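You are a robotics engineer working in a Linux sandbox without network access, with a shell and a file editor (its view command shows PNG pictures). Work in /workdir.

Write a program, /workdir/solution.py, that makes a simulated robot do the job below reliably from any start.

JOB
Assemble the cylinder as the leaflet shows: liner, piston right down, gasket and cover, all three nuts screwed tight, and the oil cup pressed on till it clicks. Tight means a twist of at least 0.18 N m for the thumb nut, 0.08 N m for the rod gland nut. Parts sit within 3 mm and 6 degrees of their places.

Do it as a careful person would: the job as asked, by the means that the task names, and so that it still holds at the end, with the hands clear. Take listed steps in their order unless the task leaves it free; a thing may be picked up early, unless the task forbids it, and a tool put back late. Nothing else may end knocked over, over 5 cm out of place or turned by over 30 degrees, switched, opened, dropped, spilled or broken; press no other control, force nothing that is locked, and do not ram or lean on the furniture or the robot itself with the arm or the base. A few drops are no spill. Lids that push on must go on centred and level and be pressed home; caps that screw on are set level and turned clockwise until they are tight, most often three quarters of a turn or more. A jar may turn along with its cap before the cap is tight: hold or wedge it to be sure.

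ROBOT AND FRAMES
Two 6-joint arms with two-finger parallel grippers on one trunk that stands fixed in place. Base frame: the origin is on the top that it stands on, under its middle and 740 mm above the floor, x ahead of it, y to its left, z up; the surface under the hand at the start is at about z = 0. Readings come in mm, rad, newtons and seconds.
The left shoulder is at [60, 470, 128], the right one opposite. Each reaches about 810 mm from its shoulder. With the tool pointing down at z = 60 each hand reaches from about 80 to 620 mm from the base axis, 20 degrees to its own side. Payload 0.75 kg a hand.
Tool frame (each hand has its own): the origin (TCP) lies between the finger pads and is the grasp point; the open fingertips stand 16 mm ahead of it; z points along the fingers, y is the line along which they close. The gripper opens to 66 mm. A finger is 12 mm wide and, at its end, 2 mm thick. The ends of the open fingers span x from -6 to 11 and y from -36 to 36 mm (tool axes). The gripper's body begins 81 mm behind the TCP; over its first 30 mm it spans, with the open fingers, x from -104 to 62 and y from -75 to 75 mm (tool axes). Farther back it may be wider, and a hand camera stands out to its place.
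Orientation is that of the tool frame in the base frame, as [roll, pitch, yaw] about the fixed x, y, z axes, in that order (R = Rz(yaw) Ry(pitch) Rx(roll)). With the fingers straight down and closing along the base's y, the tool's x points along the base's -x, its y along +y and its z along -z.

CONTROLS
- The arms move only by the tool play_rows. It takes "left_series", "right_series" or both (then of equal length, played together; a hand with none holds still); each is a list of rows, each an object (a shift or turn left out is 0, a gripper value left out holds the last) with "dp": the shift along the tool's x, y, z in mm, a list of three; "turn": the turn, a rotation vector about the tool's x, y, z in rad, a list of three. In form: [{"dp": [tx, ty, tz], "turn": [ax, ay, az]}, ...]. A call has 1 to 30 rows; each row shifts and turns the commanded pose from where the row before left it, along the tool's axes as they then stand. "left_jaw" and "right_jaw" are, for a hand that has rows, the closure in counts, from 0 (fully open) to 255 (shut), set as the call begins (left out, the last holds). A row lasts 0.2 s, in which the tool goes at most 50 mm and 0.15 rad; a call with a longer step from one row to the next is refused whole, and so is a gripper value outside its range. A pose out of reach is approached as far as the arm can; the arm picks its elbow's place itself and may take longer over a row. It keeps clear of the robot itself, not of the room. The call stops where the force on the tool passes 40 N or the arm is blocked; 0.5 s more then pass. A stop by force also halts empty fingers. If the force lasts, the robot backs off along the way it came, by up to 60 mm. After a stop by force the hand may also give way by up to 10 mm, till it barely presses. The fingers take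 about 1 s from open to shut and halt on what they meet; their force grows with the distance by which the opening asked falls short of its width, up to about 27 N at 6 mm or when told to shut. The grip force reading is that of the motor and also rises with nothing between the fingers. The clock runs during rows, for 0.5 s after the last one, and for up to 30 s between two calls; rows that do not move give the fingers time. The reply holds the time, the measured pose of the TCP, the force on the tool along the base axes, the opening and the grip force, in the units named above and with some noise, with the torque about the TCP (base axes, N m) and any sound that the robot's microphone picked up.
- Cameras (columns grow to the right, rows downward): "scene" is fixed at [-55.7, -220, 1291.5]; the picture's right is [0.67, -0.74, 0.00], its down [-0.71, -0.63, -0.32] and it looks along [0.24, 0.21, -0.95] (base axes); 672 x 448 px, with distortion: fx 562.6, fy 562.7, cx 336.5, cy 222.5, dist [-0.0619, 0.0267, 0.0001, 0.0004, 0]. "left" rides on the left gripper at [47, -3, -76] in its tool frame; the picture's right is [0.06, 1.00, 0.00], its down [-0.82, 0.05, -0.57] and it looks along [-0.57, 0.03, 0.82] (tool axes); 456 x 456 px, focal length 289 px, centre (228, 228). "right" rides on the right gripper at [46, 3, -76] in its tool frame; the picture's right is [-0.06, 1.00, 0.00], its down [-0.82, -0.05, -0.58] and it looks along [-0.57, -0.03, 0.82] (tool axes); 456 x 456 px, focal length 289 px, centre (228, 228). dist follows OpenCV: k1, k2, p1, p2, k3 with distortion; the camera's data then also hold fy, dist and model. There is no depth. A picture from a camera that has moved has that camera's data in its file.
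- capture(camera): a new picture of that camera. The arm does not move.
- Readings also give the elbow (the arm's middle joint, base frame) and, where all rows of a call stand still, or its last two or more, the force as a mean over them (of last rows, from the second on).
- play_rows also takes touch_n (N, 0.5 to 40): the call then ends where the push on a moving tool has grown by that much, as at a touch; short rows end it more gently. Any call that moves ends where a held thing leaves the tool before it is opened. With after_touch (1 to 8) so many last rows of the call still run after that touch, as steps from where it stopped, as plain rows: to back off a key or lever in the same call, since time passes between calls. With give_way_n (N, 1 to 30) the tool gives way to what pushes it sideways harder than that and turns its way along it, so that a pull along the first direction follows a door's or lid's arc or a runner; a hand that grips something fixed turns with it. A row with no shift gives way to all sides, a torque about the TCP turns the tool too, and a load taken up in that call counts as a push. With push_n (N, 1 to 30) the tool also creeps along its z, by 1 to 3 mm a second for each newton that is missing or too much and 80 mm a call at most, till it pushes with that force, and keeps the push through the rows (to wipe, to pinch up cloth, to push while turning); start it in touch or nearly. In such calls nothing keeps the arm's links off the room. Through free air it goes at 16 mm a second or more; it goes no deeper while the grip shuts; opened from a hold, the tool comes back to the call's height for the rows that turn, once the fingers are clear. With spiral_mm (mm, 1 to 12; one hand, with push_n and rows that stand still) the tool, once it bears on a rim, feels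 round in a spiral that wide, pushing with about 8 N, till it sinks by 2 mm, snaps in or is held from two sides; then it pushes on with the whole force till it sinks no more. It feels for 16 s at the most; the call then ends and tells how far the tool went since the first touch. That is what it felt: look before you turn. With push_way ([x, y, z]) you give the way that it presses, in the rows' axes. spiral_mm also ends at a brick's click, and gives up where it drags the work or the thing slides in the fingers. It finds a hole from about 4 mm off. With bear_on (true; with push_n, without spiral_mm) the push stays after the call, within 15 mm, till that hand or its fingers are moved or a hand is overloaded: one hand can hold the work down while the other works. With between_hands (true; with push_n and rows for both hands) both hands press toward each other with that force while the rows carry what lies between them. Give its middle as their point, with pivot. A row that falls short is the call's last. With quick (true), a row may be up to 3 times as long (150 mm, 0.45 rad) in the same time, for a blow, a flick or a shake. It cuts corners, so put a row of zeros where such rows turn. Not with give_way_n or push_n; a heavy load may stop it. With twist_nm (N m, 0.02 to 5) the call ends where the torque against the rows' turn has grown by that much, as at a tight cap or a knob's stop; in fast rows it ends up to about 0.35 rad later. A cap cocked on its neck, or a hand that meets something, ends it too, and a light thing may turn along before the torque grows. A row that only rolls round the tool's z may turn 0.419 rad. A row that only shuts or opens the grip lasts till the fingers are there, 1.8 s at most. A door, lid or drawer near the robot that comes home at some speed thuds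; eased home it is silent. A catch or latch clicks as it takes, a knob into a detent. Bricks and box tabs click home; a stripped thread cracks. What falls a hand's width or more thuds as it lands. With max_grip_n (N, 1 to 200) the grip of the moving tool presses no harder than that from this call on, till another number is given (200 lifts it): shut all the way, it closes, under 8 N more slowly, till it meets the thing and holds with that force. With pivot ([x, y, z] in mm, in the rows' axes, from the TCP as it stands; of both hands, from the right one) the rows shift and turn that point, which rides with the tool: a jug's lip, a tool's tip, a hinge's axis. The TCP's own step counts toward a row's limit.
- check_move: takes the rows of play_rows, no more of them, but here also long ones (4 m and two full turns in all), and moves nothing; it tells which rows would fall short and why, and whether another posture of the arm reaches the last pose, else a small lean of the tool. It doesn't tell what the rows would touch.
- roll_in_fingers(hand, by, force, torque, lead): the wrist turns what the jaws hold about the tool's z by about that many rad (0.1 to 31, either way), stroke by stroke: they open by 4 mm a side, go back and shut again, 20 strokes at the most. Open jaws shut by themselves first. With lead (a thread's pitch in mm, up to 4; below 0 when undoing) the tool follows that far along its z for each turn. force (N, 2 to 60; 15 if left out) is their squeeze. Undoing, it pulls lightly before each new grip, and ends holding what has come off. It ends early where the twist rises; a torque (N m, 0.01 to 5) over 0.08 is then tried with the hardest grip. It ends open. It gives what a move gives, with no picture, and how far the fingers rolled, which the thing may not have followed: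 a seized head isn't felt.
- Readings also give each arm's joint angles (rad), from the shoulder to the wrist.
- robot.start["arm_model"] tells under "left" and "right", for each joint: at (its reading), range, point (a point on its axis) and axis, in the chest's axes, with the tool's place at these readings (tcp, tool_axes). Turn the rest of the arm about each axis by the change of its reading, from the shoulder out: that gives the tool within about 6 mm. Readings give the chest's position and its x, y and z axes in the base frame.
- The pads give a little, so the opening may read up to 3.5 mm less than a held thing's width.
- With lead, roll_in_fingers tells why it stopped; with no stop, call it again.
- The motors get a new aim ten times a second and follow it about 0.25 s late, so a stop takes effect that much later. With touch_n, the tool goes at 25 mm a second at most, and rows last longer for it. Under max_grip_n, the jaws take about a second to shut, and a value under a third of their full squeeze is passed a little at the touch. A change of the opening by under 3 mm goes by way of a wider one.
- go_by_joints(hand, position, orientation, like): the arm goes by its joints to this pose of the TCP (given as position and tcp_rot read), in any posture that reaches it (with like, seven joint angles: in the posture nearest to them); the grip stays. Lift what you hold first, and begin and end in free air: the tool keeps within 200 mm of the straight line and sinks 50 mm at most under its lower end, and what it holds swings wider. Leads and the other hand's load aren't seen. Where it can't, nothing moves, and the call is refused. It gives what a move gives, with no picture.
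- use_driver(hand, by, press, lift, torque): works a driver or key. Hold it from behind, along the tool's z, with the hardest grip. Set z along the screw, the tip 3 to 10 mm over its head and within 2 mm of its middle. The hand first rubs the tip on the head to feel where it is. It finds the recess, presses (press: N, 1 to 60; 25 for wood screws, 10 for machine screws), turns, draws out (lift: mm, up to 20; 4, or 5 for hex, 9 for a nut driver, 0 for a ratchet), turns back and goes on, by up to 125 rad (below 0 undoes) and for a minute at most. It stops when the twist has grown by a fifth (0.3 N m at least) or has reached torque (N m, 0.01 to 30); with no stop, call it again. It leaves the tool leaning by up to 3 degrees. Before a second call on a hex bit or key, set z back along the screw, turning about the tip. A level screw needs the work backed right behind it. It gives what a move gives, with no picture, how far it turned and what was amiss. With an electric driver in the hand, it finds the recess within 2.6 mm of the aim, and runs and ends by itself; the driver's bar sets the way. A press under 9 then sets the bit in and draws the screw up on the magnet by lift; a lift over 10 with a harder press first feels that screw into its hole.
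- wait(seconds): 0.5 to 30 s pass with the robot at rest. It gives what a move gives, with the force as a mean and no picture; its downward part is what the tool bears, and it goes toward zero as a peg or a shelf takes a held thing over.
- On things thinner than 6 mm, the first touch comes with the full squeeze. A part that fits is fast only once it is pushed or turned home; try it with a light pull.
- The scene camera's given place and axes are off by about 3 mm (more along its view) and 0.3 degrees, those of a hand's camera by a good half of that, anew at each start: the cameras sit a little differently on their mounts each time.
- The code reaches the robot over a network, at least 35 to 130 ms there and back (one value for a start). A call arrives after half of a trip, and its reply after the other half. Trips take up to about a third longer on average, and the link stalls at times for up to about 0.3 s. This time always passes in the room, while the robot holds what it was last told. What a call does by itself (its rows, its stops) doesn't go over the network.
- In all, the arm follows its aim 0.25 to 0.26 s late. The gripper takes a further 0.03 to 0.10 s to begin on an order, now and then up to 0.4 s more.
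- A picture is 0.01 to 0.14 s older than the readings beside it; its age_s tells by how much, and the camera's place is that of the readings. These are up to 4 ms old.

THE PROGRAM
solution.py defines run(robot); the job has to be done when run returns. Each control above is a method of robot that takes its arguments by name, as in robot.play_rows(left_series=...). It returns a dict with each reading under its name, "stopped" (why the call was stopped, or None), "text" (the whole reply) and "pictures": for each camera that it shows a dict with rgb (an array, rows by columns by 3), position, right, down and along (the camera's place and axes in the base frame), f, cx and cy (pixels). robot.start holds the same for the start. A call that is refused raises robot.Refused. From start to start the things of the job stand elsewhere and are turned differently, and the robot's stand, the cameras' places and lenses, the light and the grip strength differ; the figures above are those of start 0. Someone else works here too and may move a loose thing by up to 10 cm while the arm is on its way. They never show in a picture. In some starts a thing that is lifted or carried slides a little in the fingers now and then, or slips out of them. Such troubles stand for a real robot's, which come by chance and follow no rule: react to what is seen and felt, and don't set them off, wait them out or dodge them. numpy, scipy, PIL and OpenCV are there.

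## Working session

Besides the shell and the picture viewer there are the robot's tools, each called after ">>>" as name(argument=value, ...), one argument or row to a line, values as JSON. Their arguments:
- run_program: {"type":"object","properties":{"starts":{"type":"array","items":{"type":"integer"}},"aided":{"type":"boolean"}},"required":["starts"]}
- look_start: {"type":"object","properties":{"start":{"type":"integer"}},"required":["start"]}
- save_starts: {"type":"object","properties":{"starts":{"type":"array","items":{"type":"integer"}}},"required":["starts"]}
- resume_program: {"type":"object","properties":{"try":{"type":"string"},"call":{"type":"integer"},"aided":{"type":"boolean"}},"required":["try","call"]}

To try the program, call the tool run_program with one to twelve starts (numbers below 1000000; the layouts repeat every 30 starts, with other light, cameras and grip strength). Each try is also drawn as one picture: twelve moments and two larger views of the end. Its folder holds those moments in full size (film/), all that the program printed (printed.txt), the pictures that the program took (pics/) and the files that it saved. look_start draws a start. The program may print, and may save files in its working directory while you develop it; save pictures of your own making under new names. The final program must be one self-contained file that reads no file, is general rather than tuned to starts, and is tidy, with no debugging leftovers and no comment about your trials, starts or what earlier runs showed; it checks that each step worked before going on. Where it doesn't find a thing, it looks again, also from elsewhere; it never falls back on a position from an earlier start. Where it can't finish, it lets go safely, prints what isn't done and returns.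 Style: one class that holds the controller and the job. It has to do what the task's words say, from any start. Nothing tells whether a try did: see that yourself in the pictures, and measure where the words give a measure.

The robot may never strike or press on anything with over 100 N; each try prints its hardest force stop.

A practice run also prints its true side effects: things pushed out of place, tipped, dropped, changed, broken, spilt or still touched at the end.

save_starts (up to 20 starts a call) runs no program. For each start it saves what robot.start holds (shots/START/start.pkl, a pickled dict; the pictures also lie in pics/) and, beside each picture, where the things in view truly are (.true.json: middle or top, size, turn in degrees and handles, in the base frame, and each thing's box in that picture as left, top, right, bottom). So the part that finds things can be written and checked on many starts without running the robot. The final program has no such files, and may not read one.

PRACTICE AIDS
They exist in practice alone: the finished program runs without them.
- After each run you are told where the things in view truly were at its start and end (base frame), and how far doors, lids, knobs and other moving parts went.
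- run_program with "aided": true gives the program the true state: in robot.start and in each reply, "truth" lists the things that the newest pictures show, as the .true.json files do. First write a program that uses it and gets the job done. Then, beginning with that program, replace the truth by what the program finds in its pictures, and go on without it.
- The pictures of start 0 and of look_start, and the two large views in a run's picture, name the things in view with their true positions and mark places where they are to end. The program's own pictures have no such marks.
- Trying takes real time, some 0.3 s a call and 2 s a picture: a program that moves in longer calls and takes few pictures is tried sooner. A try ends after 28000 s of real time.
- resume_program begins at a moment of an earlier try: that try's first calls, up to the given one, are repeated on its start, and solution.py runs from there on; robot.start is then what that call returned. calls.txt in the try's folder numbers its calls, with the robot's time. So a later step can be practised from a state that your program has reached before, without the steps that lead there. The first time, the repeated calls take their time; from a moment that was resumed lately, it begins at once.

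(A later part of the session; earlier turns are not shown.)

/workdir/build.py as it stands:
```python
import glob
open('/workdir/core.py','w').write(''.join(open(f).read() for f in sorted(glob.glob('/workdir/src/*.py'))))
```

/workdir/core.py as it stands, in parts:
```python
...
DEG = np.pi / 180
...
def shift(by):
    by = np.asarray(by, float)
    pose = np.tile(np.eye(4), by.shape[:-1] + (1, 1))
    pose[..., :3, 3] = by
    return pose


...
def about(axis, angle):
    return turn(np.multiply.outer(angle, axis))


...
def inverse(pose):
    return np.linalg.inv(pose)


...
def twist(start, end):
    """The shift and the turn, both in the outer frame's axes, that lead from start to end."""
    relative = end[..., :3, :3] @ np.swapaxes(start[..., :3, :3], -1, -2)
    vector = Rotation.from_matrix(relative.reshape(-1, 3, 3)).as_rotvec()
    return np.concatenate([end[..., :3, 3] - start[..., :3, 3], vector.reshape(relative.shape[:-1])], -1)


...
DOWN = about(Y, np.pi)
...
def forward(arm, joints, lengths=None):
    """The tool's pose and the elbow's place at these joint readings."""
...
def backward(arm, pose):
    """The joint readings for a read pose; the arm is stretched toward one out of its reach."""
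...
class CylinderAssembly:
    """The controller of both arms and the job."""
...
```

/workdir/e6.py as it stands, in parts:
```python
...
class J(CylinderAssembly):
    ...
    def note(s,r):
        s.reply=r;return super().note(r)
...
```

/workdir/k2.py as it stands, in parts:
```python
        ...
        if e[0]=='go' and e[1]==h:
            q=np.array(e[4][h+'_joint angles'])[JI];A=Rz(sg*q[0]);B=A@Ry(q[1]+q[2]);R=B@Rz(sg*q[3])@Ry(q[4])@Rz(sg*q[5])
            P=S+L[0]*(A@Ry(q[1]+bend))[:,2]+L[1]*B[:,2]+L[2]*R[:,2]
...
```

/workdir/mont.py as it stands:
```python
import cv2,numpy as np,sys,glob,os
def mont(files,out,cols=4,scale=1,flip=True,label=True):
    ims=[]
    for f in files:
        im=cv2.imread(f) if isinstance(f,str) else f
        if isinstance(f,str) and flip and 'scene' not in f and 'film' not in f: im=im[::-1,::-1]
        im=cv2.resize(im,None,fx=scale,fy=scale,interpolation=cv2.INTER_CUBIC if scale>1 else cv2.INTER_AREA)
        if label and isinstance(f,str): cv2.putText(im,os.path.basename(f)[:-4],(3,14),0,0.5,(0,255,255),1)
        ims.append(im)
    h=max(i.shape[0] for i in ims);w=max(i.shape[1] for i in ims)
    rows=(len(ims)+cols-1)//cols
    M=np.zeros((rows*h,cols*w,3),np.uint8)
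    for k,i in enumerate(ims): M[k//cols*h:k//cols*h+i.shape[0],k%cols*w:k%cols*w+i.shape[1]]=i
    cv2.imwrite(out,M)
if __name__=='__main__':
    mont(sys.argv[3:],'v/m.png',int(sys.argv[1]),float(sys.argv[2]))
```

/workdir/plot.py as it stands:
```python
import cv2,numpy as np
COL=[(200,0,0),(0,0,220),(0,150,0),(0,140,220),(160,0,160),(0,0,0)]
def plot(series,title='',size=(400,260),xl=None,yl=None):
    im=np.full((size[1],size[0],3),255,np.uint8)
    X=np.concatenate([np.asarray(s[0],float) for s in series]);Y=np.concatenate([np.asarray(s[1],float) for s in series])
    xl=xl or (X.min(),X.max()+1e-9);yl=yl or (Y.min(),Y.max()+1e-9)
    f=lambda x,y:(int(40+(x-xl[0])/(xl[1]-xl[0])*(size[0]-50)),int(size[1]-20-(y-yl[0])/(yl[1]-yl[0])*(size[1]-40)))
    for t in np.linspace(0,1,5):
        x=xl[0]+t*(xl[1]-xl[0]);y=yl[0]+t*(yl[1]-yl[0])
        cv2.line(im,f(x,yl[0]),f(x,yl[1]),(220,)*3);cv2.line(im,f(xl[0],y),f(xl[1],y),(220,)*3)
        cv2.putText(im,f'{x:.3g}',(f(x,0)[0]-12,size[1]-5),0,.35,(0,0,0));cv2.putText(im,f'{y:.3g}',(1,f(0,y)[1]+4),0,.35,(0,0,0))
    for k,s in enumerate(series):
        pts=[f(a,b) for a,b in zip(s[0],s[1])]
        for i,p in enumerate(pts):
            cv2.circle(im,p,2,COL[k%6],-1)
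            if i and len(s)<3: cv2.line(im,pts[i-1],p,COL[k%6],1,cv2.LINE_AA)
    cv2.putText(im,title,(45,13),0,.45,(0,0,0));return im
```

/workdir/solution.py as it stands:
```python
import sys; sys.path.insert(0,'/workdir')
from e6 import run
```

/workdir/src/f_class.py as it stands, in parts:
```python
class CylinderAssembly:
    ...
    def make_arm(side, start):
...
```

```bash
cd /workdir && cut -c1-130 runs/009_start0/printed.txt | head -120; python3 mont.py 4 0.5 runs/009_start0/d{09,12,13,14,16,18,19,20,24,26,28,35}.png
```

```text
None
None
   look 1 cal score 0.85 n 412 [4.97 2.22 -0.84 | 1.72 -2.35 -3.00]
None
   look 2 cal score 0.87 n 364 [-2.40 1.47 -0.91 | 0.55 0.01 0.04]
None
   look 3 cal score 0.83 n 366 [-0.16 -0.81 0.46 | -0.06 0.06 -0.01]
None
   look 4 cal score 0.84 n 409 [0.16 -0.19 -0.22 | -0.00 0.03 0.00]
[-0.85 -0.03  0.19  2.86 -0.9   1.73  0.05 -0.23] [ 0.7  -0.31 -0.64  2.15  0.04] [ 0.74  0.48 -0.17]
None
   look 5 cal score 0.86 n 393 [-7.32 4.84 2.09 | 1.44 2.05 -1.27]
None
   look 6 cal score 0.87 n 366 [-1.93 -2.11 0.08 | -0.01 0.22 0.22]
None
   look 7 cal score 0.83 n 349 [0.44 0.11 0.18 | 0.01 -0.16 -0.04]
[ 0.45  0.07  0.4  -2.28 -0.35 -0.35  0.01 -0.23] [ 0.98  0.24 -0.18  1.46  0.67] [ 0.68 -0.49 -0.22]
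None
liner 0.015216775181341485 None
   look 8 pre score 0.85 n 306 [-0.12 0.08 -0.15 | -0.03 0.01 -0.08]
   part 0.83 119 [-0.05 0.34 0.10 | 0.26 0.20 0.00]
  56.5 near       [0.68 -1.64 0.63 | 0.05 0.02 0.20] F [ 0.2 -2.3  4. ] gap 60.0 0.0 
  65.1 settled    [-0.40 -0.34 0.15 | -0.11 0.05 0.08] F [-4.7  8.3 -0.1] gap 60.0 0.0 
  67.0 at         [0.94 -0.97 1.73 | -0.23 -0.21 -0.01] F [-0.5 -1.3  3.8] gap 60.0 0.1 
  75.6 settled    [-0.28 0.14 -0.29 | 0.07 -0.17 -0.16] F [ 1.2 -2.2 -5.8] gap 60.0 0.1 
  77.0 shut       [-0.24 1.09 -0.00 | 0.47 0.05 -0.18] F [ 1.2 -1.  -0.6] gap 37.2 27.2 
  79.2 lift       [-0.24 0.97 -3.56 | 0.18 0.15 0.42] F [ 0.5 -1.1 -8.3] gap 37.2 26.6 
   look 9 lifted score 0.84 n 151 [0.34 -0.37 -0.08 | -0.02 -0.01 -0.02]
   grip 0.82 118 [-0.16 0.89 -0.29 | -0.50 0.38 0.49] [0.13 0.1  0.16]
put 0.7063171668339502 None
  84.5 hover      [-0.45 -0.32 7.08 | -0.16 -0.27 -0.00] F [-5.9 15.9 -7.2] gap 37.2 26.8 
   look 10 hover score 0.84 n 200 [-0.09 0.09 -0.17 | -0.05 0.02 0.04]
   grip 0.83 118 [0.08 0.05 0.01 | -0.05 0.09 0.06] [0.12 0.1  0.16]
  86.9 e+6        [1.14 -1.01 0.71 | -0.42 -0.10 0.00] F [-0.4  0.4  0.8] gap 37.2 26.9 
  95.1 settled    [1.09 1.78 -0.08 | 0.57 -0.15 -0.23] F [ 2.6 -6.5 -2.5] gap 37.2 26.3 
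   look 11 e+5 score 0.84 n 207 [0.07 -0.28 -0.17 | -0.01 -0.02 0.01]
   grip 0.83 118 [0.14 -0.02 -0.08 | 0.03 0.11 -0.04] [0.13 0.1  0.16]
 103.8 settled    [-0.11 0.54 -1.06 | 0.18 -0.10 0.16] F [-3.4  8.9 -5.3] gap 37.2 26.8 
   look 12 obs score 0.80 n 428 [-0.23 -1.14 0.56 | -0.05 -0.01 -0.11]
   obs sees 0.73 [-0.38 1.06 -0.91 | -0.69 -0.11 0.16]
 105.4 down 52    [-0.00 0.23 7.75 | 0.12 -0.14 -0.13] F [ 0.3 -1.  -0.2] gap 37.2 26.5 stopped in row 3 (left hand): the force on
   look 13 down score 0.79 n 426 [-0.03 -0.21 0.05 | -0.05 -0.01 -0.05]
 106.8 open        F [-0.6 -0.6  0.4] gap 46.3 0.0 
   look 14 after score 0.86 n 308 [0.13 -0.23 -0.09 | -0.07 0.02 -0.02]
   look 15 after score 0.85 n 426 [0.03 0.03 -0.16 | -0.05 -0.05 -0.02]
piston 0.04010630126900213 None
   look 16 pre score 0.94 n 36 [-0.39 -0.10 0.09 | -0.03 0.01 -0.03]
   part 0.81 112 [0.88 -0.27 0.09 | 0.16 -0.01 0.01]
 115.9 near       [0.90 0.78 6.17 | -0.38 -0.60 0.13] F [ 1.8 -1.6  5.4] gap 30.1 0.1 
 124.4 settled    [1.15 -0.30 -0.21 | -0.24 -0.17 0.17] F [ 7.9 -7.1  1.1] gap 30.1 0.0 
 126.3 at         [-0.34 -0.31 2.66 | -0.47 -0.26 0.10] F [ 1.1 -0.5  3.3] gap 30.1 0.1 
 134.7 settled    [0.25 -0.19 -0.50 | -0.02 -0.31 0.04] F [ 10.8 -11.    0.1] gap 30.1 0.0 
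 136.0 shut       [0.08 0.66 -0.52 | -0.21 0.21 0.06] F [ 2.5 -2.5 -0.4] gap 7.0 26.4 
 138.2 lift       [-1.16 0.53 -3.16 | 0.53 0.30 0.29] F [ 0.8 -1.3 -7.7] gap 7.0 26.9 
   look 17 lifted score 0.94 n 17 [0.08 0.04 0.11 | -0.00 -0.01 -0.04]
   grip 0.80 105 [0.12 0.32 -1.08 | -0.07 -0.16 0.08] [0.12 0.09 0.69]
put 0.17478867186281752 None
 142.6 hover      [-0.81 0.40 7.46 | -0.31 -1.05 -0.14] F [-5.9 16.5 -7.3] gap 7.0 27.0 
   look 18 hover score 0.87 n 217 [-0.08 -0.15 -0.29 | -0.06 0.04 0.01]
   grip 0.85 105 [0.14 -0.11 -0.29 | 0.10 -0.19 -0.10] [0.11 0.09 0.69]
 144.9 e+6        [0.63 -1.48 0.08 | -0.15 -0.27 0.14] F [ 0.9 -3.   2.7] gap 7.0 26.8 
 153.4 settled    [-1.69 -0.01 2.37 | -0.08 0.40 -0.32] F [-4.1  7.5 -4.7] gap 7.0 27.0 
   look 19 e+5 score 0.86 n 233 [0.19 -0.21 -0.33 | -0.09 -0.01 0.01]
   grip 0.84 100 [-0.03 -0.21 -0.03 | 0.21 -0.04 -0.22] [0.11 0.09 0.71]
 162.1 settled    [0.69 -0.43 3.05 | -0.10 -0.24 -0.06] F [-5.5 11.4 -5.8] gap 7.0 27.2 
   look 20 obs score 0.83 n 426 [-0.01 -0.09 -0.03 | -0.05 0.00 -0.03]
   obs sees 0.79 [0.28 -0.67 2.46 | 0.17 0.08 -0.06]
 163.5 down 52    [0.31 -0.92 7.36 | -0.16 -0.13 -0.04] F [ 2.6 -6.2  0.3] gap 7.0 26.9 stopped in row 3 (left hand): the force on
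   look 21 down score 0.83 n 427 [-0.02 -0.08 0.10 | -0.03 -0.01 -0.04]
 165.0 open        F [ 1.7 -4.6  0.1] gap 16.0 0.1 
   look 22 after score 0.88 n 278 [-0.05 0.00 -0.30 | -0.06 0.02 -0.04]
   look 23 after score 0.84 n 420 [0.03 0.02 -0.06 | -0.04 -0.03 -0.01]
gasket 0.6763991437939516 None
   look 24 pre score 0.84 n 415 [0.02 0.17 -0.12 | -0.01 -0.03 -0.05]
   part 0.92 120 [-0.01 0.96 0.24 | -0.05 -0.07 0.04]
 174.7 near       [0.82 0.80 0.31 | -0.20 -0.16 0.09] F [ 0.8 -0.3  5.3] gap 66.0 0.0 
 179.4 settled    [0.29 0.15 0.81 | -0.14 0.07 0.12] F [ 5.5 -5.9 -2.6] gap 66.0 0.0 
 181.4 at         [-0.22 -0.90 0.31 | 0.11 -0.01 -0.14] F [1.2 0.1 3.8] gap 66.0 0.1 
 189.8 settled    [0.96 -0.07 0.61 | 0.16 -0.22 0.04] F [ 4.7 -4.3 -2.5] gap 66.0 0.1 
 191.2 shut       [1.00 -0.20 0.61 | -0.08 -0.49 0.15] F [ 3.7 -4.9 -0.2] gap 54.8 27.2 
 193.4 lift       [-0.66 1.21 -0.85 | 0.21 0.24 0.15] F [-0.9  1.1 -6.5] gap 54.8 27.1 
   look 25 lifted score 0.83 n 401 [-0.16 0.30 0.10 | 0.00 -0.03 -0.04]
   grip 0.92 115 [-0.03 1.09 -0.20 | -0.35 0.19 0.23] [0.06 0.05 0.13]
put 0.7874702498700626 None
 199.0 hover      [0.02 -1.00 -0.16 | 0.50 -0.54 -0.11] F [-4.7 11.1 -2.2] gap 54.8 26.6 
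   look 26 hover score 0.85 n 115 [-0.29 -0.28 0.34 | 0.02 -0.02 0.04]
   grip 0.90 115 [0.01 0.04 0.06 | -0.02 -0.05 0.02] [0.06 0.05 0.13]
 200.7 e+6        [2.23 -1.78 1.96 | -0.33 0.06 -0.16] F [-0.2  0.   3.6] gap 54.8 27.0 
 209.1 settled    [-0.43 0.51 1.51 | 0.07 0.04 -0.27] F [-5.5 11.  -1.8] gap 54.8 27.0 
   look 27 e+5 score 0.84 n 120 [0.17 -0.08 -0.41 | -0.05 0.09 -0.01]
   grip 0.90 115 [0.04 0.01 -0.15 | 0.03 0.08 -0.04] [0.06 0.05 0.14]
 217.8 settled    [0.47 0.74 0.63 | 0.17 0.12 0.16] F [-5.4  9.1 -2.7] gap 54.8 26.8 
   look 28 obs score 0.80 n 420 [-0.04 -0.13 0.12 | -0.04 0.01 -0.00]
   obs sees 0.77 [1.44 0.47 -0.41 | -1.48 -0.09 -3.92]
 220.2 down 13    [0.87 -1.58 4.09 | -0.52 0.08 0.08] F [ 3.2 -4.9  1.6] gap 54.8 26.7 stopped in row 7 (left hand): the force on 
   look 29 down score 0.79 n 420 [-0.09 -0.25 0.28 | -0.03 0.02 -0.04]
 221.7 open        F [ 0.6 -2.5  1.3] gap 63.5 0.0 
   look 30 after score 0.72 n 208 [-0.01 -0.01 -0.21 | -0.04 -0.06 0.03]
   look 31 after score 0.83 n 355 [-0.06 -0.18 0.20 | 0.02 0.00 -0.03]
cover 1.6403484703874973 None
   look 32 pre score 0.83 n 284 [-0.12 0.61 -0.12 | 0.12 -0.14 0.00]
   part 0.88 149 [0.50 0.05 -0.09 | -0.10 -0.08 -0.43]
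 231.4 near       [0.62 0.22 2.20 | -0.14 -0.51 0.00] F [1.8 0.4 4.6] gap 63.5 0.1 
 238.5 settled    [0.21 -0.32 0.18 | 0.08 -0.12 -0.07] F [ 1.  -0.6 -4.8] gap 63.5 0.0 
 240.5 at         [1.35 -0.42 2.04 | -0.27 -0.31 0.10] F [ 1.2 -0.6  4. ] gap 63.5 0.2 
 242.9 settled    [0.22 0.25 -0.36 | -0.32 0.16 -0.18] F [-0.1 -0.5  2.9] gap 63.5 0.2 
 244.1 shut       [0.70 0.47 -0.47 | -0.26 0.05 -0.08] F [-2.7  2.5  5.4] gap 55.3 27.0 
 246.3 lift       [-2.95 0.37 -6.35 | 1.05 0.87 -0.00] F [ 0.4 -0.1 -9.9] gap 55.3 26.7 
   look 33 lifted score 0.84 n 227 [-0.11 -0.31 0.09 | 0.05 -0.13 -0.02]
   grip 0.80 151 [0.09 0.63 -0.62 | -0.15 -0.00 -0.25] [0.07 0.05 0.11]
put 0.8054546934299804 None
 251.0 hover      [2.34 1.54 3.54 | 0.22 -1.35 0.02] F [-6.2 11.7 -4.7] gap 55.3 26.9 
   look 34 hover score 0.85 n 104 [0.17 0.05 -0.18 | -0.08 0.25 -0.02]
   grip 0.84 153 [-0.08 0.12 0.09 | 0.12 0.02 0.15] [0.06 0.05 0.1 ]
 253.2 e+6        [1.87 -1.09 1.15 | -0.20 -0.41 -0.04] F [ 0.6 -1.7  2.6] gap 55.3 26.9 
 261.5 settled    [0.01 -0.13 0.52 | -0.18 0.24 -0.14] F [  5.6 -10.5  -1.5] gap 55.3 26.6 
   look 35 e+5 score 0.83 n 102 [-0.12 -0.01 0.24 | 0.02 -0.02 0.03]
   grip 0.83 153 [0.21 -0.07 -0.28 | 0.20 0.06 -0.21] [0.06 0.05 0.1 ]
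 270.2 settled    [0.02 1.67 -0.22 | 0.37 -0.02 -0.30] F [-5.   8.9 -6.6] gap 55.3 27.0 
   look 36 obs score 0.83 n 361 [0.01 -0.15 0.13 | -0.01 -0.01 -0.08]
```

View /workdir/v/m.png

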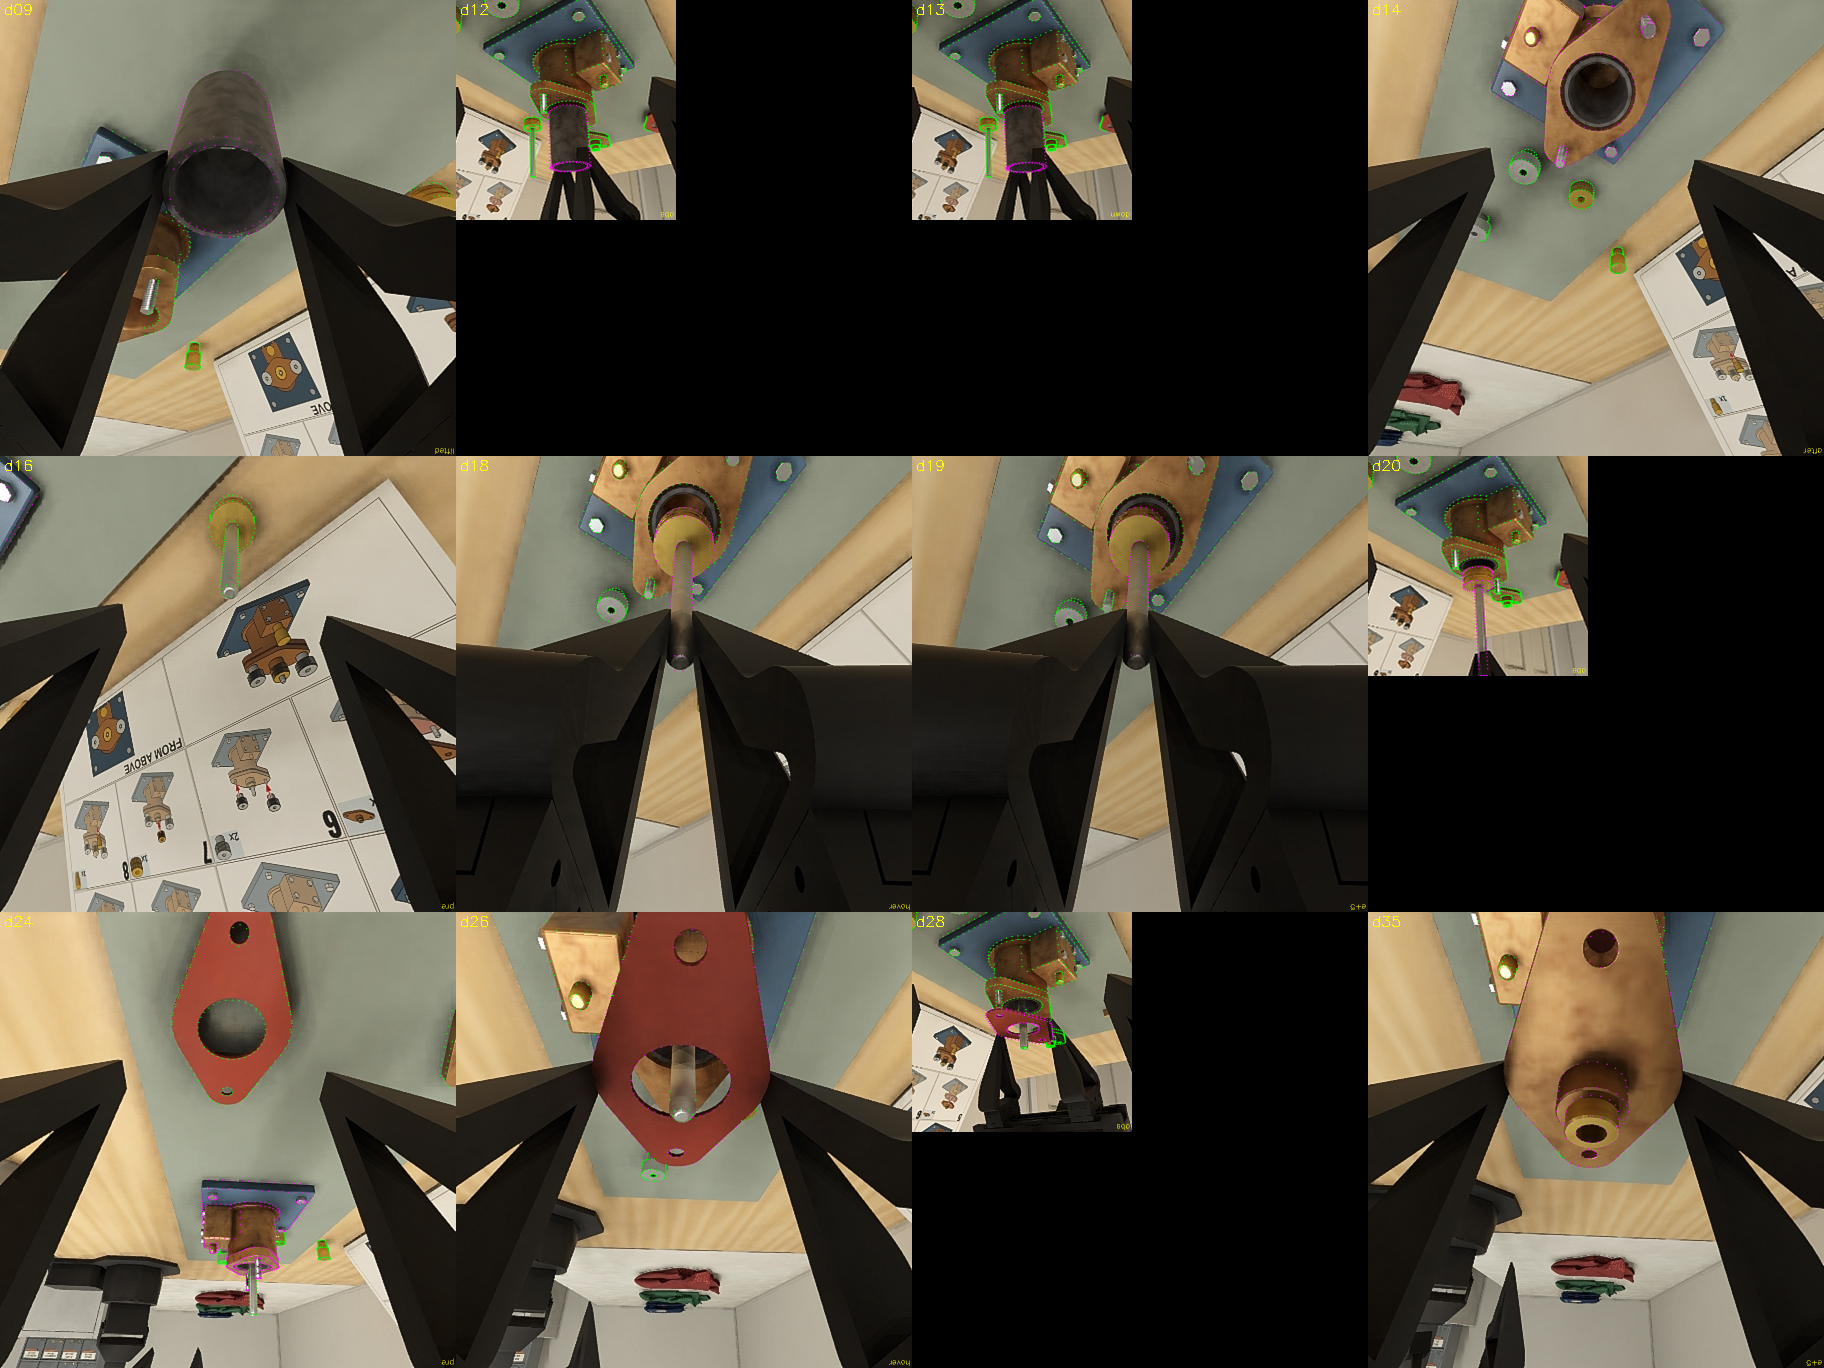

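```bash
cd /workdir
cat > e7.py <<'EOF'
from dev import *
def run(robot):
    j=CylinderAssembly(robot);log=[]
    rng=np.random.default_rng(1)
    cmd={a.side:forward(a,a.joints)[0] for a in j.arms}
    def send(aims,rest=0,tag=''):
        kw={}
        for a in j.arms:
            P=np.concatenate([cmd[a.side][None],forward(a,np.array(aims[a.side]))[0]]);cmd[a.side]=P[-1]
            kw[a.side+'_series']=[{'dp':s[:3].tolist(),'turn':s[3:].tolist()} for s in twist(np.eye(4),inverse(P[:-1])@P[1:])]+[{'dp':[0,0,0]}]*rest
        r=j.note(robot.play_rows(**kw))
        log.append(dict(tag=tag,t=r['time'],**{a.side:dict(aim=np.array(aims[a.side]),q=a.joints,F=r[a.side+'_force'],M=r[a.side+'_moment'],raw=r[a.side+'_joint angles']) for a in j.arms}))
    L,R=j.arms
    q0={'left':backward(L,shift([270,20,170])@about(Z,-1.2)@about(Y,-.15)@DOWN),'right':backward(R,shift([280,-290,120])@about(Z,.6)@DOWN)}
    send({a.side:np.linspace(a.joints,q0[a.side],16)[1:] for a in j.arms},2)
    x=np.zeros(6)
    def goto(y,n=1,rest=0,tag=''):
        nonlocal x
        send({s:q0[s]+np.linspace(x,y,n+1)[1:]*DEG for s in q0},rest,tag);x=np.array(y,float)
    sc=np.array([.5,1,1,.8,.8,.8])
    for sg in (1,-1):
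        for k in range(14): goto(x+sg*.12*sc,1,0,'ramp')
    for k in range(3): goto(x,1,3,'hold')
    for k in range(40): goto(rng.uniform(-.8,.8,6)*sc,1,0,'rand')
    for k in range(20): goto(rng.uniform(-.8,.8,6)*sc,4,0,'slow')
    for rep in range(8):
        c=rng.uniform(-1,1,6)*sc;goto(c,2,0,'pre')
        n=12;amp=np.linspace(1,0.1,n)*(-1)**np.arange(n)
        d=np.array([.25,.7,.55,.35,.35,.35]);ys=np.vstack([np.repeat(c+amp[:,None]*d,2 if rep%2 else 1,0),c])
        send({s:q0[s]+ys*DEG for s in q0},0,'dither%d'%(rep%2))
    pickle.dump(log,open('log.pkl','wb'))
EOF
sed -i 's/e6/e7/' solution.py
```

```text
(no output)
```

>>> run_program(
  starts=[0,9],
  aided=true,
)

```text
start 0: the program ran to its end; ended at 133 s after 108 calls; force stops 0; side effects: none; picture: runs/010_start0/film.png
truly, at the start (base frame, mm): cylinder liner middle [275.0, 88.0, 37.0], turned -18.0 degrees; piston middle [435.0, 108.0, 50.0], turned 26.0 degrees; cover gasket middle [245.0, 215.0, 22.0], turned -90.0 degrees; cylinder cover middle [378.0, 234.0, 22.0], turned 94.0 degrees; thumb nut middle [276.0, -134.0, 22.0], turned 110.0 degrees; thumb nut middle [264.0, -235.0, 22.0], turned 104.0 degrees; rod gland nut middle [337.0, -139.0, 17.0], turned 152.0 degrees; oil cup middle [429.0, -202.0, 16.0], turned -124.0 degrees; cylinder casting middle [285.0, -30.0, 53.0], turned -90.0 degrees; cylinder board middle [300.0, -30.0, 11.0], turned -90.0 degrees; leaflet middle [571.0, -15.0, 133.0], turned -90.0 degrees
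truly, at the end (base frame, mm): cylinder liner middle [275.0, 88.0, 37.0], turned -18.0 degrees; piston middle [435.0, 108.0, 50.0], turned 26.0 degrees; cover gasket middle [245.0, 215.0, 22.0], turned -90.0 degrees; cylinder cover middle [378.0, 234.0, 22.0], turned 94.0 degrees; thumb nut middle [276.0, -134.0, 22.0], turned 110.0 degrees; thumb nut middle [264.0, -235.0, 22.0], turned 104.0 degrees; rod gland nut middle [337.0, -139.0, 17.0], turned 152.0 degrees; oil cup middle [429.0, -202.0, 16.0], turned -124.0 degrees; cylinder casting middle [285.0, -30.0, 53.0], turned -90.0 degrees; cylinder board middle [300.0, -30.0, 11.0], turned -90.0 degrees; leaflet middle [571.0, -15.0, 133.0], turned -90.0 degrees

start 9: the program ran to its end; ended at 141 s after 108 calls; force stops 0; side effects: none; picture: runs/010_start9/film.png
truly, at the start (base frame, mm): cylinder liner middle [190.0, 105.0, 37.0], turned -88.0 degrees; piston middle [392.0, 84.0, 50.0], turned -125.0 degrees; cover gasket middle [195.0, 215.0, 22.0], turned -90.0 degrees; cylinder cover middle [344.0, 295.0, 21.0], turned 57.0 degrees; thumb nut middle [190.0, -165.0, 22.0], turned -90.0 degrees; thumb nut middle [225.0, -227.0, 22.0], turned 152.0 degrees; rod gland nut middle [394.0, -17.0, 8.0], turned -143.0 degrees; oil cup middle [317.0, -256.0, 25.0], turned 101.0 degrees; cylinder casting middle [235.0, -30.0, 53.0], turned -90.0 degrees; cylinder board middle [250.0, -30.0, 11.0], turned -90.0 degrees; leaflet middle [525.0, -15.0, 133.0], turned -90.0 degrees
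truly, at the end (base frame, mm): cylinder liner middle [190.0, 105.0, 37.0], turned -88.0 degrees; piston middle [392.0, 84.0, 50.0], turned -125.0 degrees; cover gasket middle [195.0, 215.0, 22.0], turned -90.0 degrees; cylinder cover middle [344.0, 295.0, 21.0], turned 57.0 degrees; thumb nut middle [190.0, -165.0, 22.0], turned -90.0 degrees; thumb nut middle [225.0, -227.0, 22.0], turned 152.0 degrees; rod gland nut middle [394.0, -17.0, 8.0], turned -143.0 degrees; oil cup middle [317.0, -256.0, 25.0], turned 101.0 degrees; cylinder casting middle [235.0, -30.0, 53.0], turned -90.0 degrees; cylinder board middle [250.0, -30.0, 11.0], turned -90.0 degrees; leaflet middle [525.0, -15.0, 133.0], turned -90.0 degrees
```

```bash
cd /workdir && cat > f1.py <<'EOF'
from dev import *
from plot import plot
import mont
ims=[]
for run,h in(('010_start0','left'),('010_start9','right')):
    log=pickle.load(open(f'runs/{run}/log.pkl','rb'))
    A=np.array([e[h]['aim'][-1] for e in log]);Q=np.array([e[h]['q'] for e in log]);tag=np.array([e['tag'] for e in log]);a0=A[0]
    A=(A-a0)/DEG;Q=(Q-a0)/DEG
    for j in range(6): ims.append(plot([(A[:32,j],Q[:32,j])],f'{h} j{j} q vs aim',(300,230)))
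    for j in range(6):
        dq=np.r_[0,np.diff(Q[:,j])];lag=A[:,j]-Q[:,j]
        ims.append(plot([(dq[tag==t],lag[tag==t],0) for t in('rand','slow','dither0','dither1')],f'{h} j{j} lag vs dq',(300,230)))
    for t in('dither0','dither1'): print(t,(A-Q)[tag==t].mean(0),(A-Q)[tag==t].std(0))
mont.mont(ims,'v/m.png',6)
EOF
python3 f1.py
```

```text
dither0 [-0.04 -0.91  0.29  0.17 -0.09 -0.14] [0.03 0.2  0.18 0.1  0.03 0.07]
dither1 [-0.08 -0.58  0.34  0.2  -0.28 -0.17] [0.07 0.19 0.07 0.2  0.24 0.2 ]
dither0 [ 0.23  0.31 -0.27 -0.38 -0.06  0.29] [0.11 0.1  0.06 0.09 0.08 0.18]
dither1 [ 0.11  0.51 -0.27 -0.35 -0.06  0.2 ] [0.1  0.08 0.1  0.09 0.04 0.14]
```

View /workdir/v/m.png

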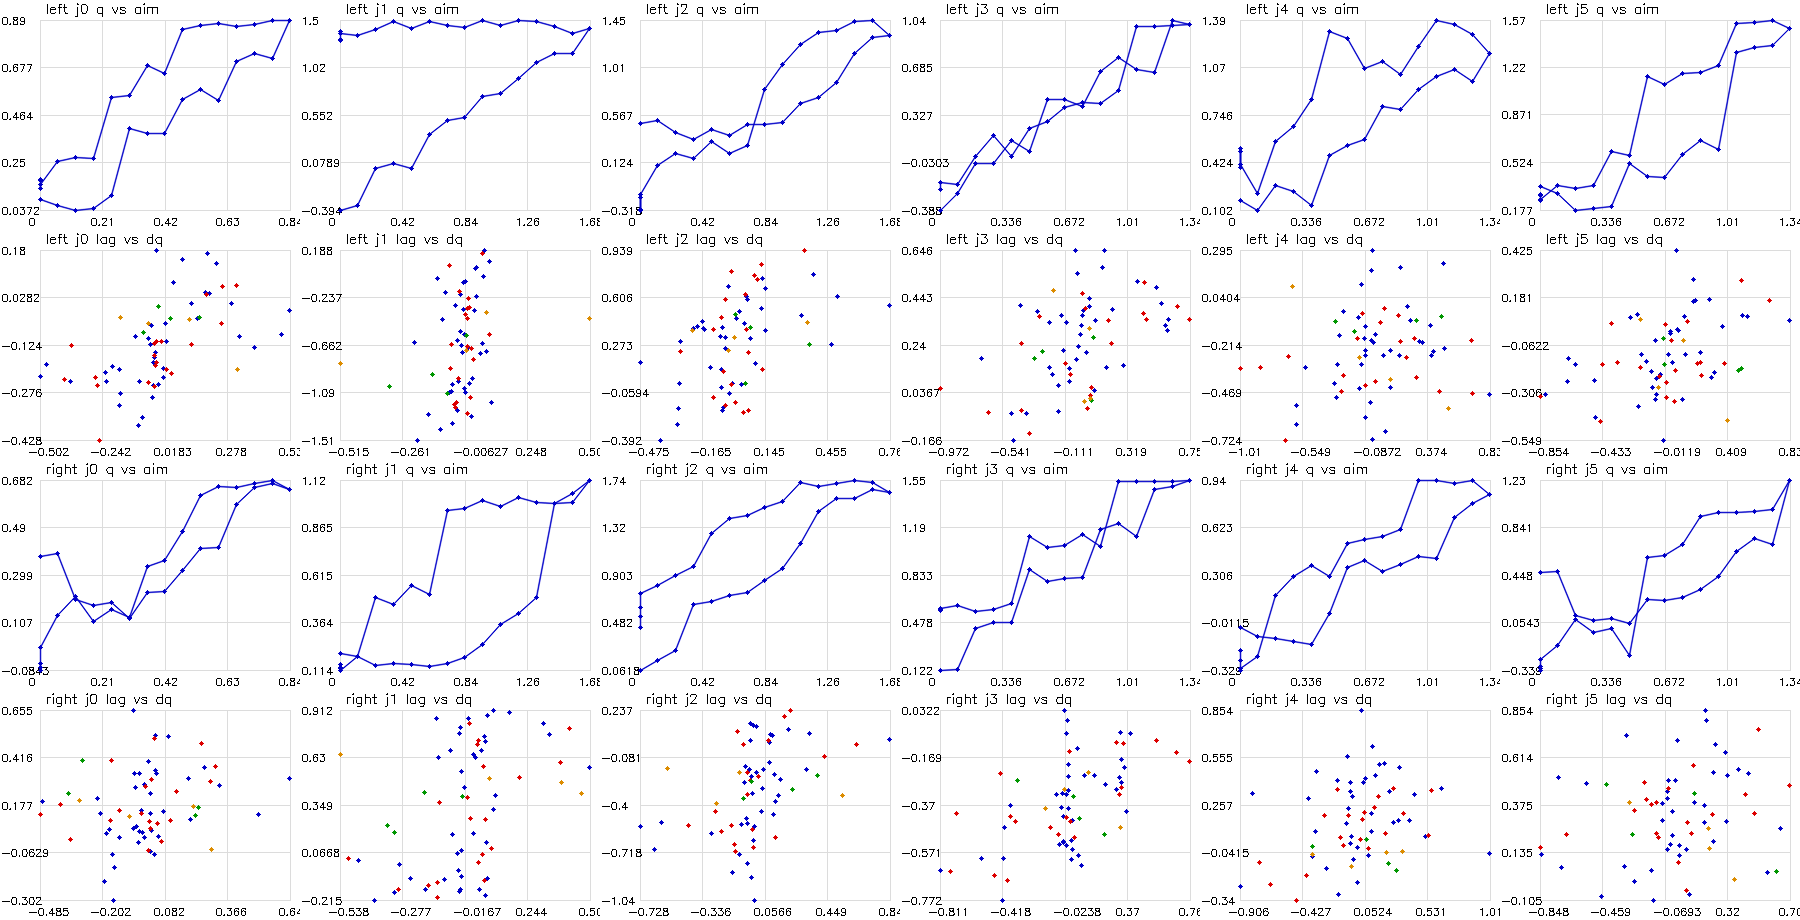

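```bash
cd /workdir && cat > f2.py <<'EOF'
from dev import *
from plot import plot
import mont
ims=[]
for run,h in(('010_start0','left'),('010_start9','right')):
    st=pickle.load(open(f'shots/{run.split("start")[1]}/start.pkl','rb'));arm=CylinderAssembly.make_arm(h,st)
    log=pickle.load(open(f'runs/{run}/log.pkl','rb'))
    A=np.array([e[h]['aim'][-1] for e in log]);Q=np.array([e[h]['q'] for e in log]);tag=np.array([e['tag'] for e in log]);a0=A[0]
    W=np.array([np.r_[np.array(e[h]['F'])/1000,e[h]['M']] for e in log])
    J=twist(forward(arm,a0)[0],forward(arm,a0+np.eye(6)*1e-5)[0])/1e-5
    tau=W@J.T
    TA=forward(arm,A)[0];TQ=forward(arm,Q)[0]
    ca=twist(TA[0],TA);cq=twist(TA[0],TQ);ca[:,3:]/=DEG;cq[:,3:]/=DEG
    n=np.arange(32)
    for j in range(6): ims.append(plot([(n,ca[:32,j]),(n,cq[:32,j])],f'{h} cart{j}',(300,230)))
    for j in range(6): ims.append(plot([((A-Q)[:,j]/DEG,tau[:,j],0)],f'{h} tau{j} vs lag',(300,230)))
    print(np.array([e[h]['raw'] for e in log[:16]]).__mul__(1000).astype(int))
mont.mont(ims,'v/m.png',6)
EOF
python3 f2.py
```

```text
[[1131  377    0 1251    5 1370  -68]
 [1131  377    0 1251    7 1370  -68]
 [1131  384    0 1250    9 1372  -68]
 [1131  384    0 1250    9 1370  -68]
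 [1133  384    0 1250   12 1370  -68]
 [1136  389    0 1250   12 1374  -65]
 [1136  393    0 1250   17 1377  -63]
 [1136  393    0 1251   17 1377  -65]
 [1140  396    0 1251   17 1381  -61]
 [1140  396    0 1255   23 1381  -59]
 [1140  398    0 1257   23 1382  -59]
 [1141  401    0 1258   23 1382  -49]
 [1143  403    0 1264   23 1386  -49]
 [1143  403    0 1264   28 1386  -47]
 [1145  407    0 1267   28 1386  -45]
 [1145  408    0 1267   28 1391  -45]]
[[ 691 -171    0 2136    3 1178   94]
 [ 691 -171    0 2138    3 1178   94]
 [ 689 -171    0 2138    9 1180   86]
 [ 689 -171    0 2145    9 1180   86]
 [ 689 -171    0 2145    9 1180   86]
 [ 689 -171    0 2147   14 1183   87]
 [ 689 -171    0 2149   14 1189   87]
 [ 689 -171    0 2150   14 1189   87]
 [ 691 -169    0 2150   14 1189   89]
 [ 693 -168    0 2155   21 1189   93]
 [ 695 -168    0 2161   21 1189   93]
 [ 695 -164    0 2162   21 1189   94]
 [ 696 -157    0 2162   26 1194   98]
 [ 696 -155    0 2164   26 1196   98]
 [ 696 -155    0 2164   26 1196  106]
 [ 696 -155    0 2164   26 1197  101]]
```

View /workdir/v/m.png

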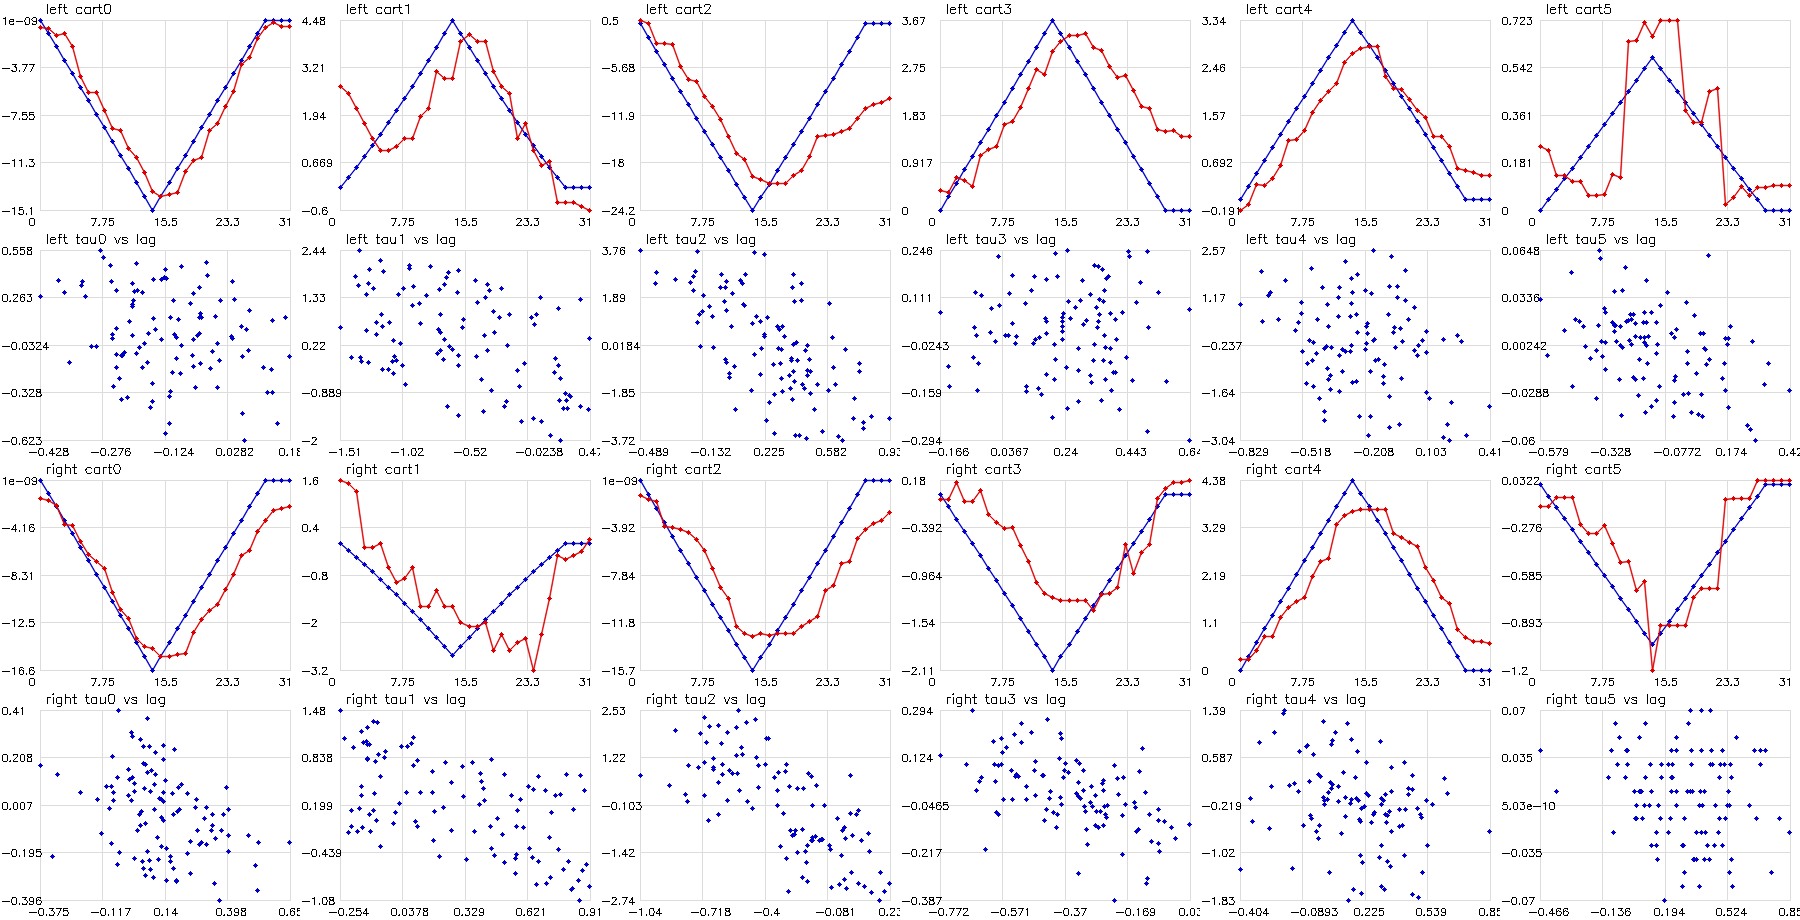

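```bash
cd /workdir && cat > f3.py <<'EOF'
from dev import *
from plot import plot
import mont
ims=[]
for run,h in(('010_start0','left'),('010_start9','right'),('010_start0','right')):
    st=pickle.load(open(f'shots/{run.split("start")[1]}/start.pkl','rb'));arm=CylinderAssembly.make_arm(h,st)
    log=pickle.load(open(f'runs/{run}/log.pkl','rb'))
    A=np.array([e[h]['aim'][-1] for e in log]);Q=np.array([e[h]['q'] for e in log]);tag=np.array([e['tag'] for e in log]);a0=A[0]
    W=np.array([np.r_[np.array(e[h]['F']),e[h]['M']] for e in log])
    TA=forward(arm,A)[0]
    def r2(A):
        Xm=np.c_[(A-Q)/DEG,np.ones(len(A))];c=np.linalg.lstsq(Xm,W,rcond=None)[0];return (W-Xm@c).std(0),c
    print(h,'std',W.std(0),'res',r2(A)[0]);print(r2(A)[1].T)
    Xm=np.c_[A-a0,Q-a0,np.ones(len(A))];c=np.linalg.lstsq(Xm,W,rcond=None)[0];res=W-Xm@c;print('free',res.std(0))
    E=Rotation.from_matrix(TA[:,:3,:3]).as_euler('xyz');E[:,0]%=2*np.pi;E[:,2]%=2*np.pi
    V=np.c_[TA[:,:3,3],E];ser=[]
    for k in range(6):
        per=np.geomspace(.3,5,600) if k<3 else np.geomspace(.002,.04,600)
        pw=np.array([(abs(np.exp(2j*np.pi*V[:,k]/p)@(res/res.std(0))/len(V))**2).sum() for p in per])
        ims.append(plot([(np.log10(per),pw)],f'{h} {k} best {per[pw.argmax()]:.4f}',(300,230)))
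mont.mont(ims,'v/m.png',6)
EOF
python3 f3.py
```

```text
left std [2.85 6.03 2.52 0.17 0.1  0.02] res [1.57 3.11 1.53 0.15 0.09 0.02]
[[ -1.43  -3.06   4.61  -0.     4.8    1.03  -1.44]
 [  5.24   6.64 -10.06  -0.18 -11.26  -0.68   3.26]
 [ -2.11   1.4    6.01  -0.06   3.79   0.42  -0.71]
 [ -0.18   0.02  -0.08   0.07  -0.25   0.06  -0.04]
 [ -0.14  -0.01  -0.05  -0.1   -0.11  -0.    -0.  ]
 [ -0.01   0.     0.    -0.02  -0.    -0.05  -0.  ]]
free [1.48 2.84 1.41 0.13 0.08 0.02]
right std [2.81 2.33 2.27 0.13 0.17 0.03] res [1.53 1.28 1.23 0.12 0.15 0.03]
[[ 0.59 -5.09  5.4   1.79  2.38 -0.1   4.2 ]
 [-2.   -3.98  4.58 -1.08  2.2  -0.12  2.73]
 [-1.3   3.3   4.51  0.9   1.1  -0.3   0.02]
 [ 0.05 -0.03  0.06 -0.15  0.19  0.02 -0.06]
 [-0.08  0.05 -0.08 -0.07 -0.24 -0.11  0.01]
 [-0.    0.01 -0.01  0.09  0.01  0.04  0.  ]]
free [1.44 1.17 1.1  0.1  0.13 0.02]
right std [2.83 2.43 2.14 0.14 0.17 0.03] res [1.35 1.16 1.06 0.12 0.14 0.02]
[[ 0.78 -4.92  5.89  1.81  2.75 -0.01  3.58]
 [-1.14 -4.22  5.36  0.11  1.66  1.01  2.68]
 [ 0.17  3.02  4.39  0.99  0.64 -0.06 -0.25]
 [-0.01 -0.    0.1  -0.21  0.29 -0.04 -0.08]
 [-0.   -0.01 -0.13  0.04 -0.34 -0.08  0.05]
 [ 0.    0.01  0.    0.11 -0.01  0.06  0.02]]
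free [1.28 1.1  0.93 0.11 0.12 0.02]
```

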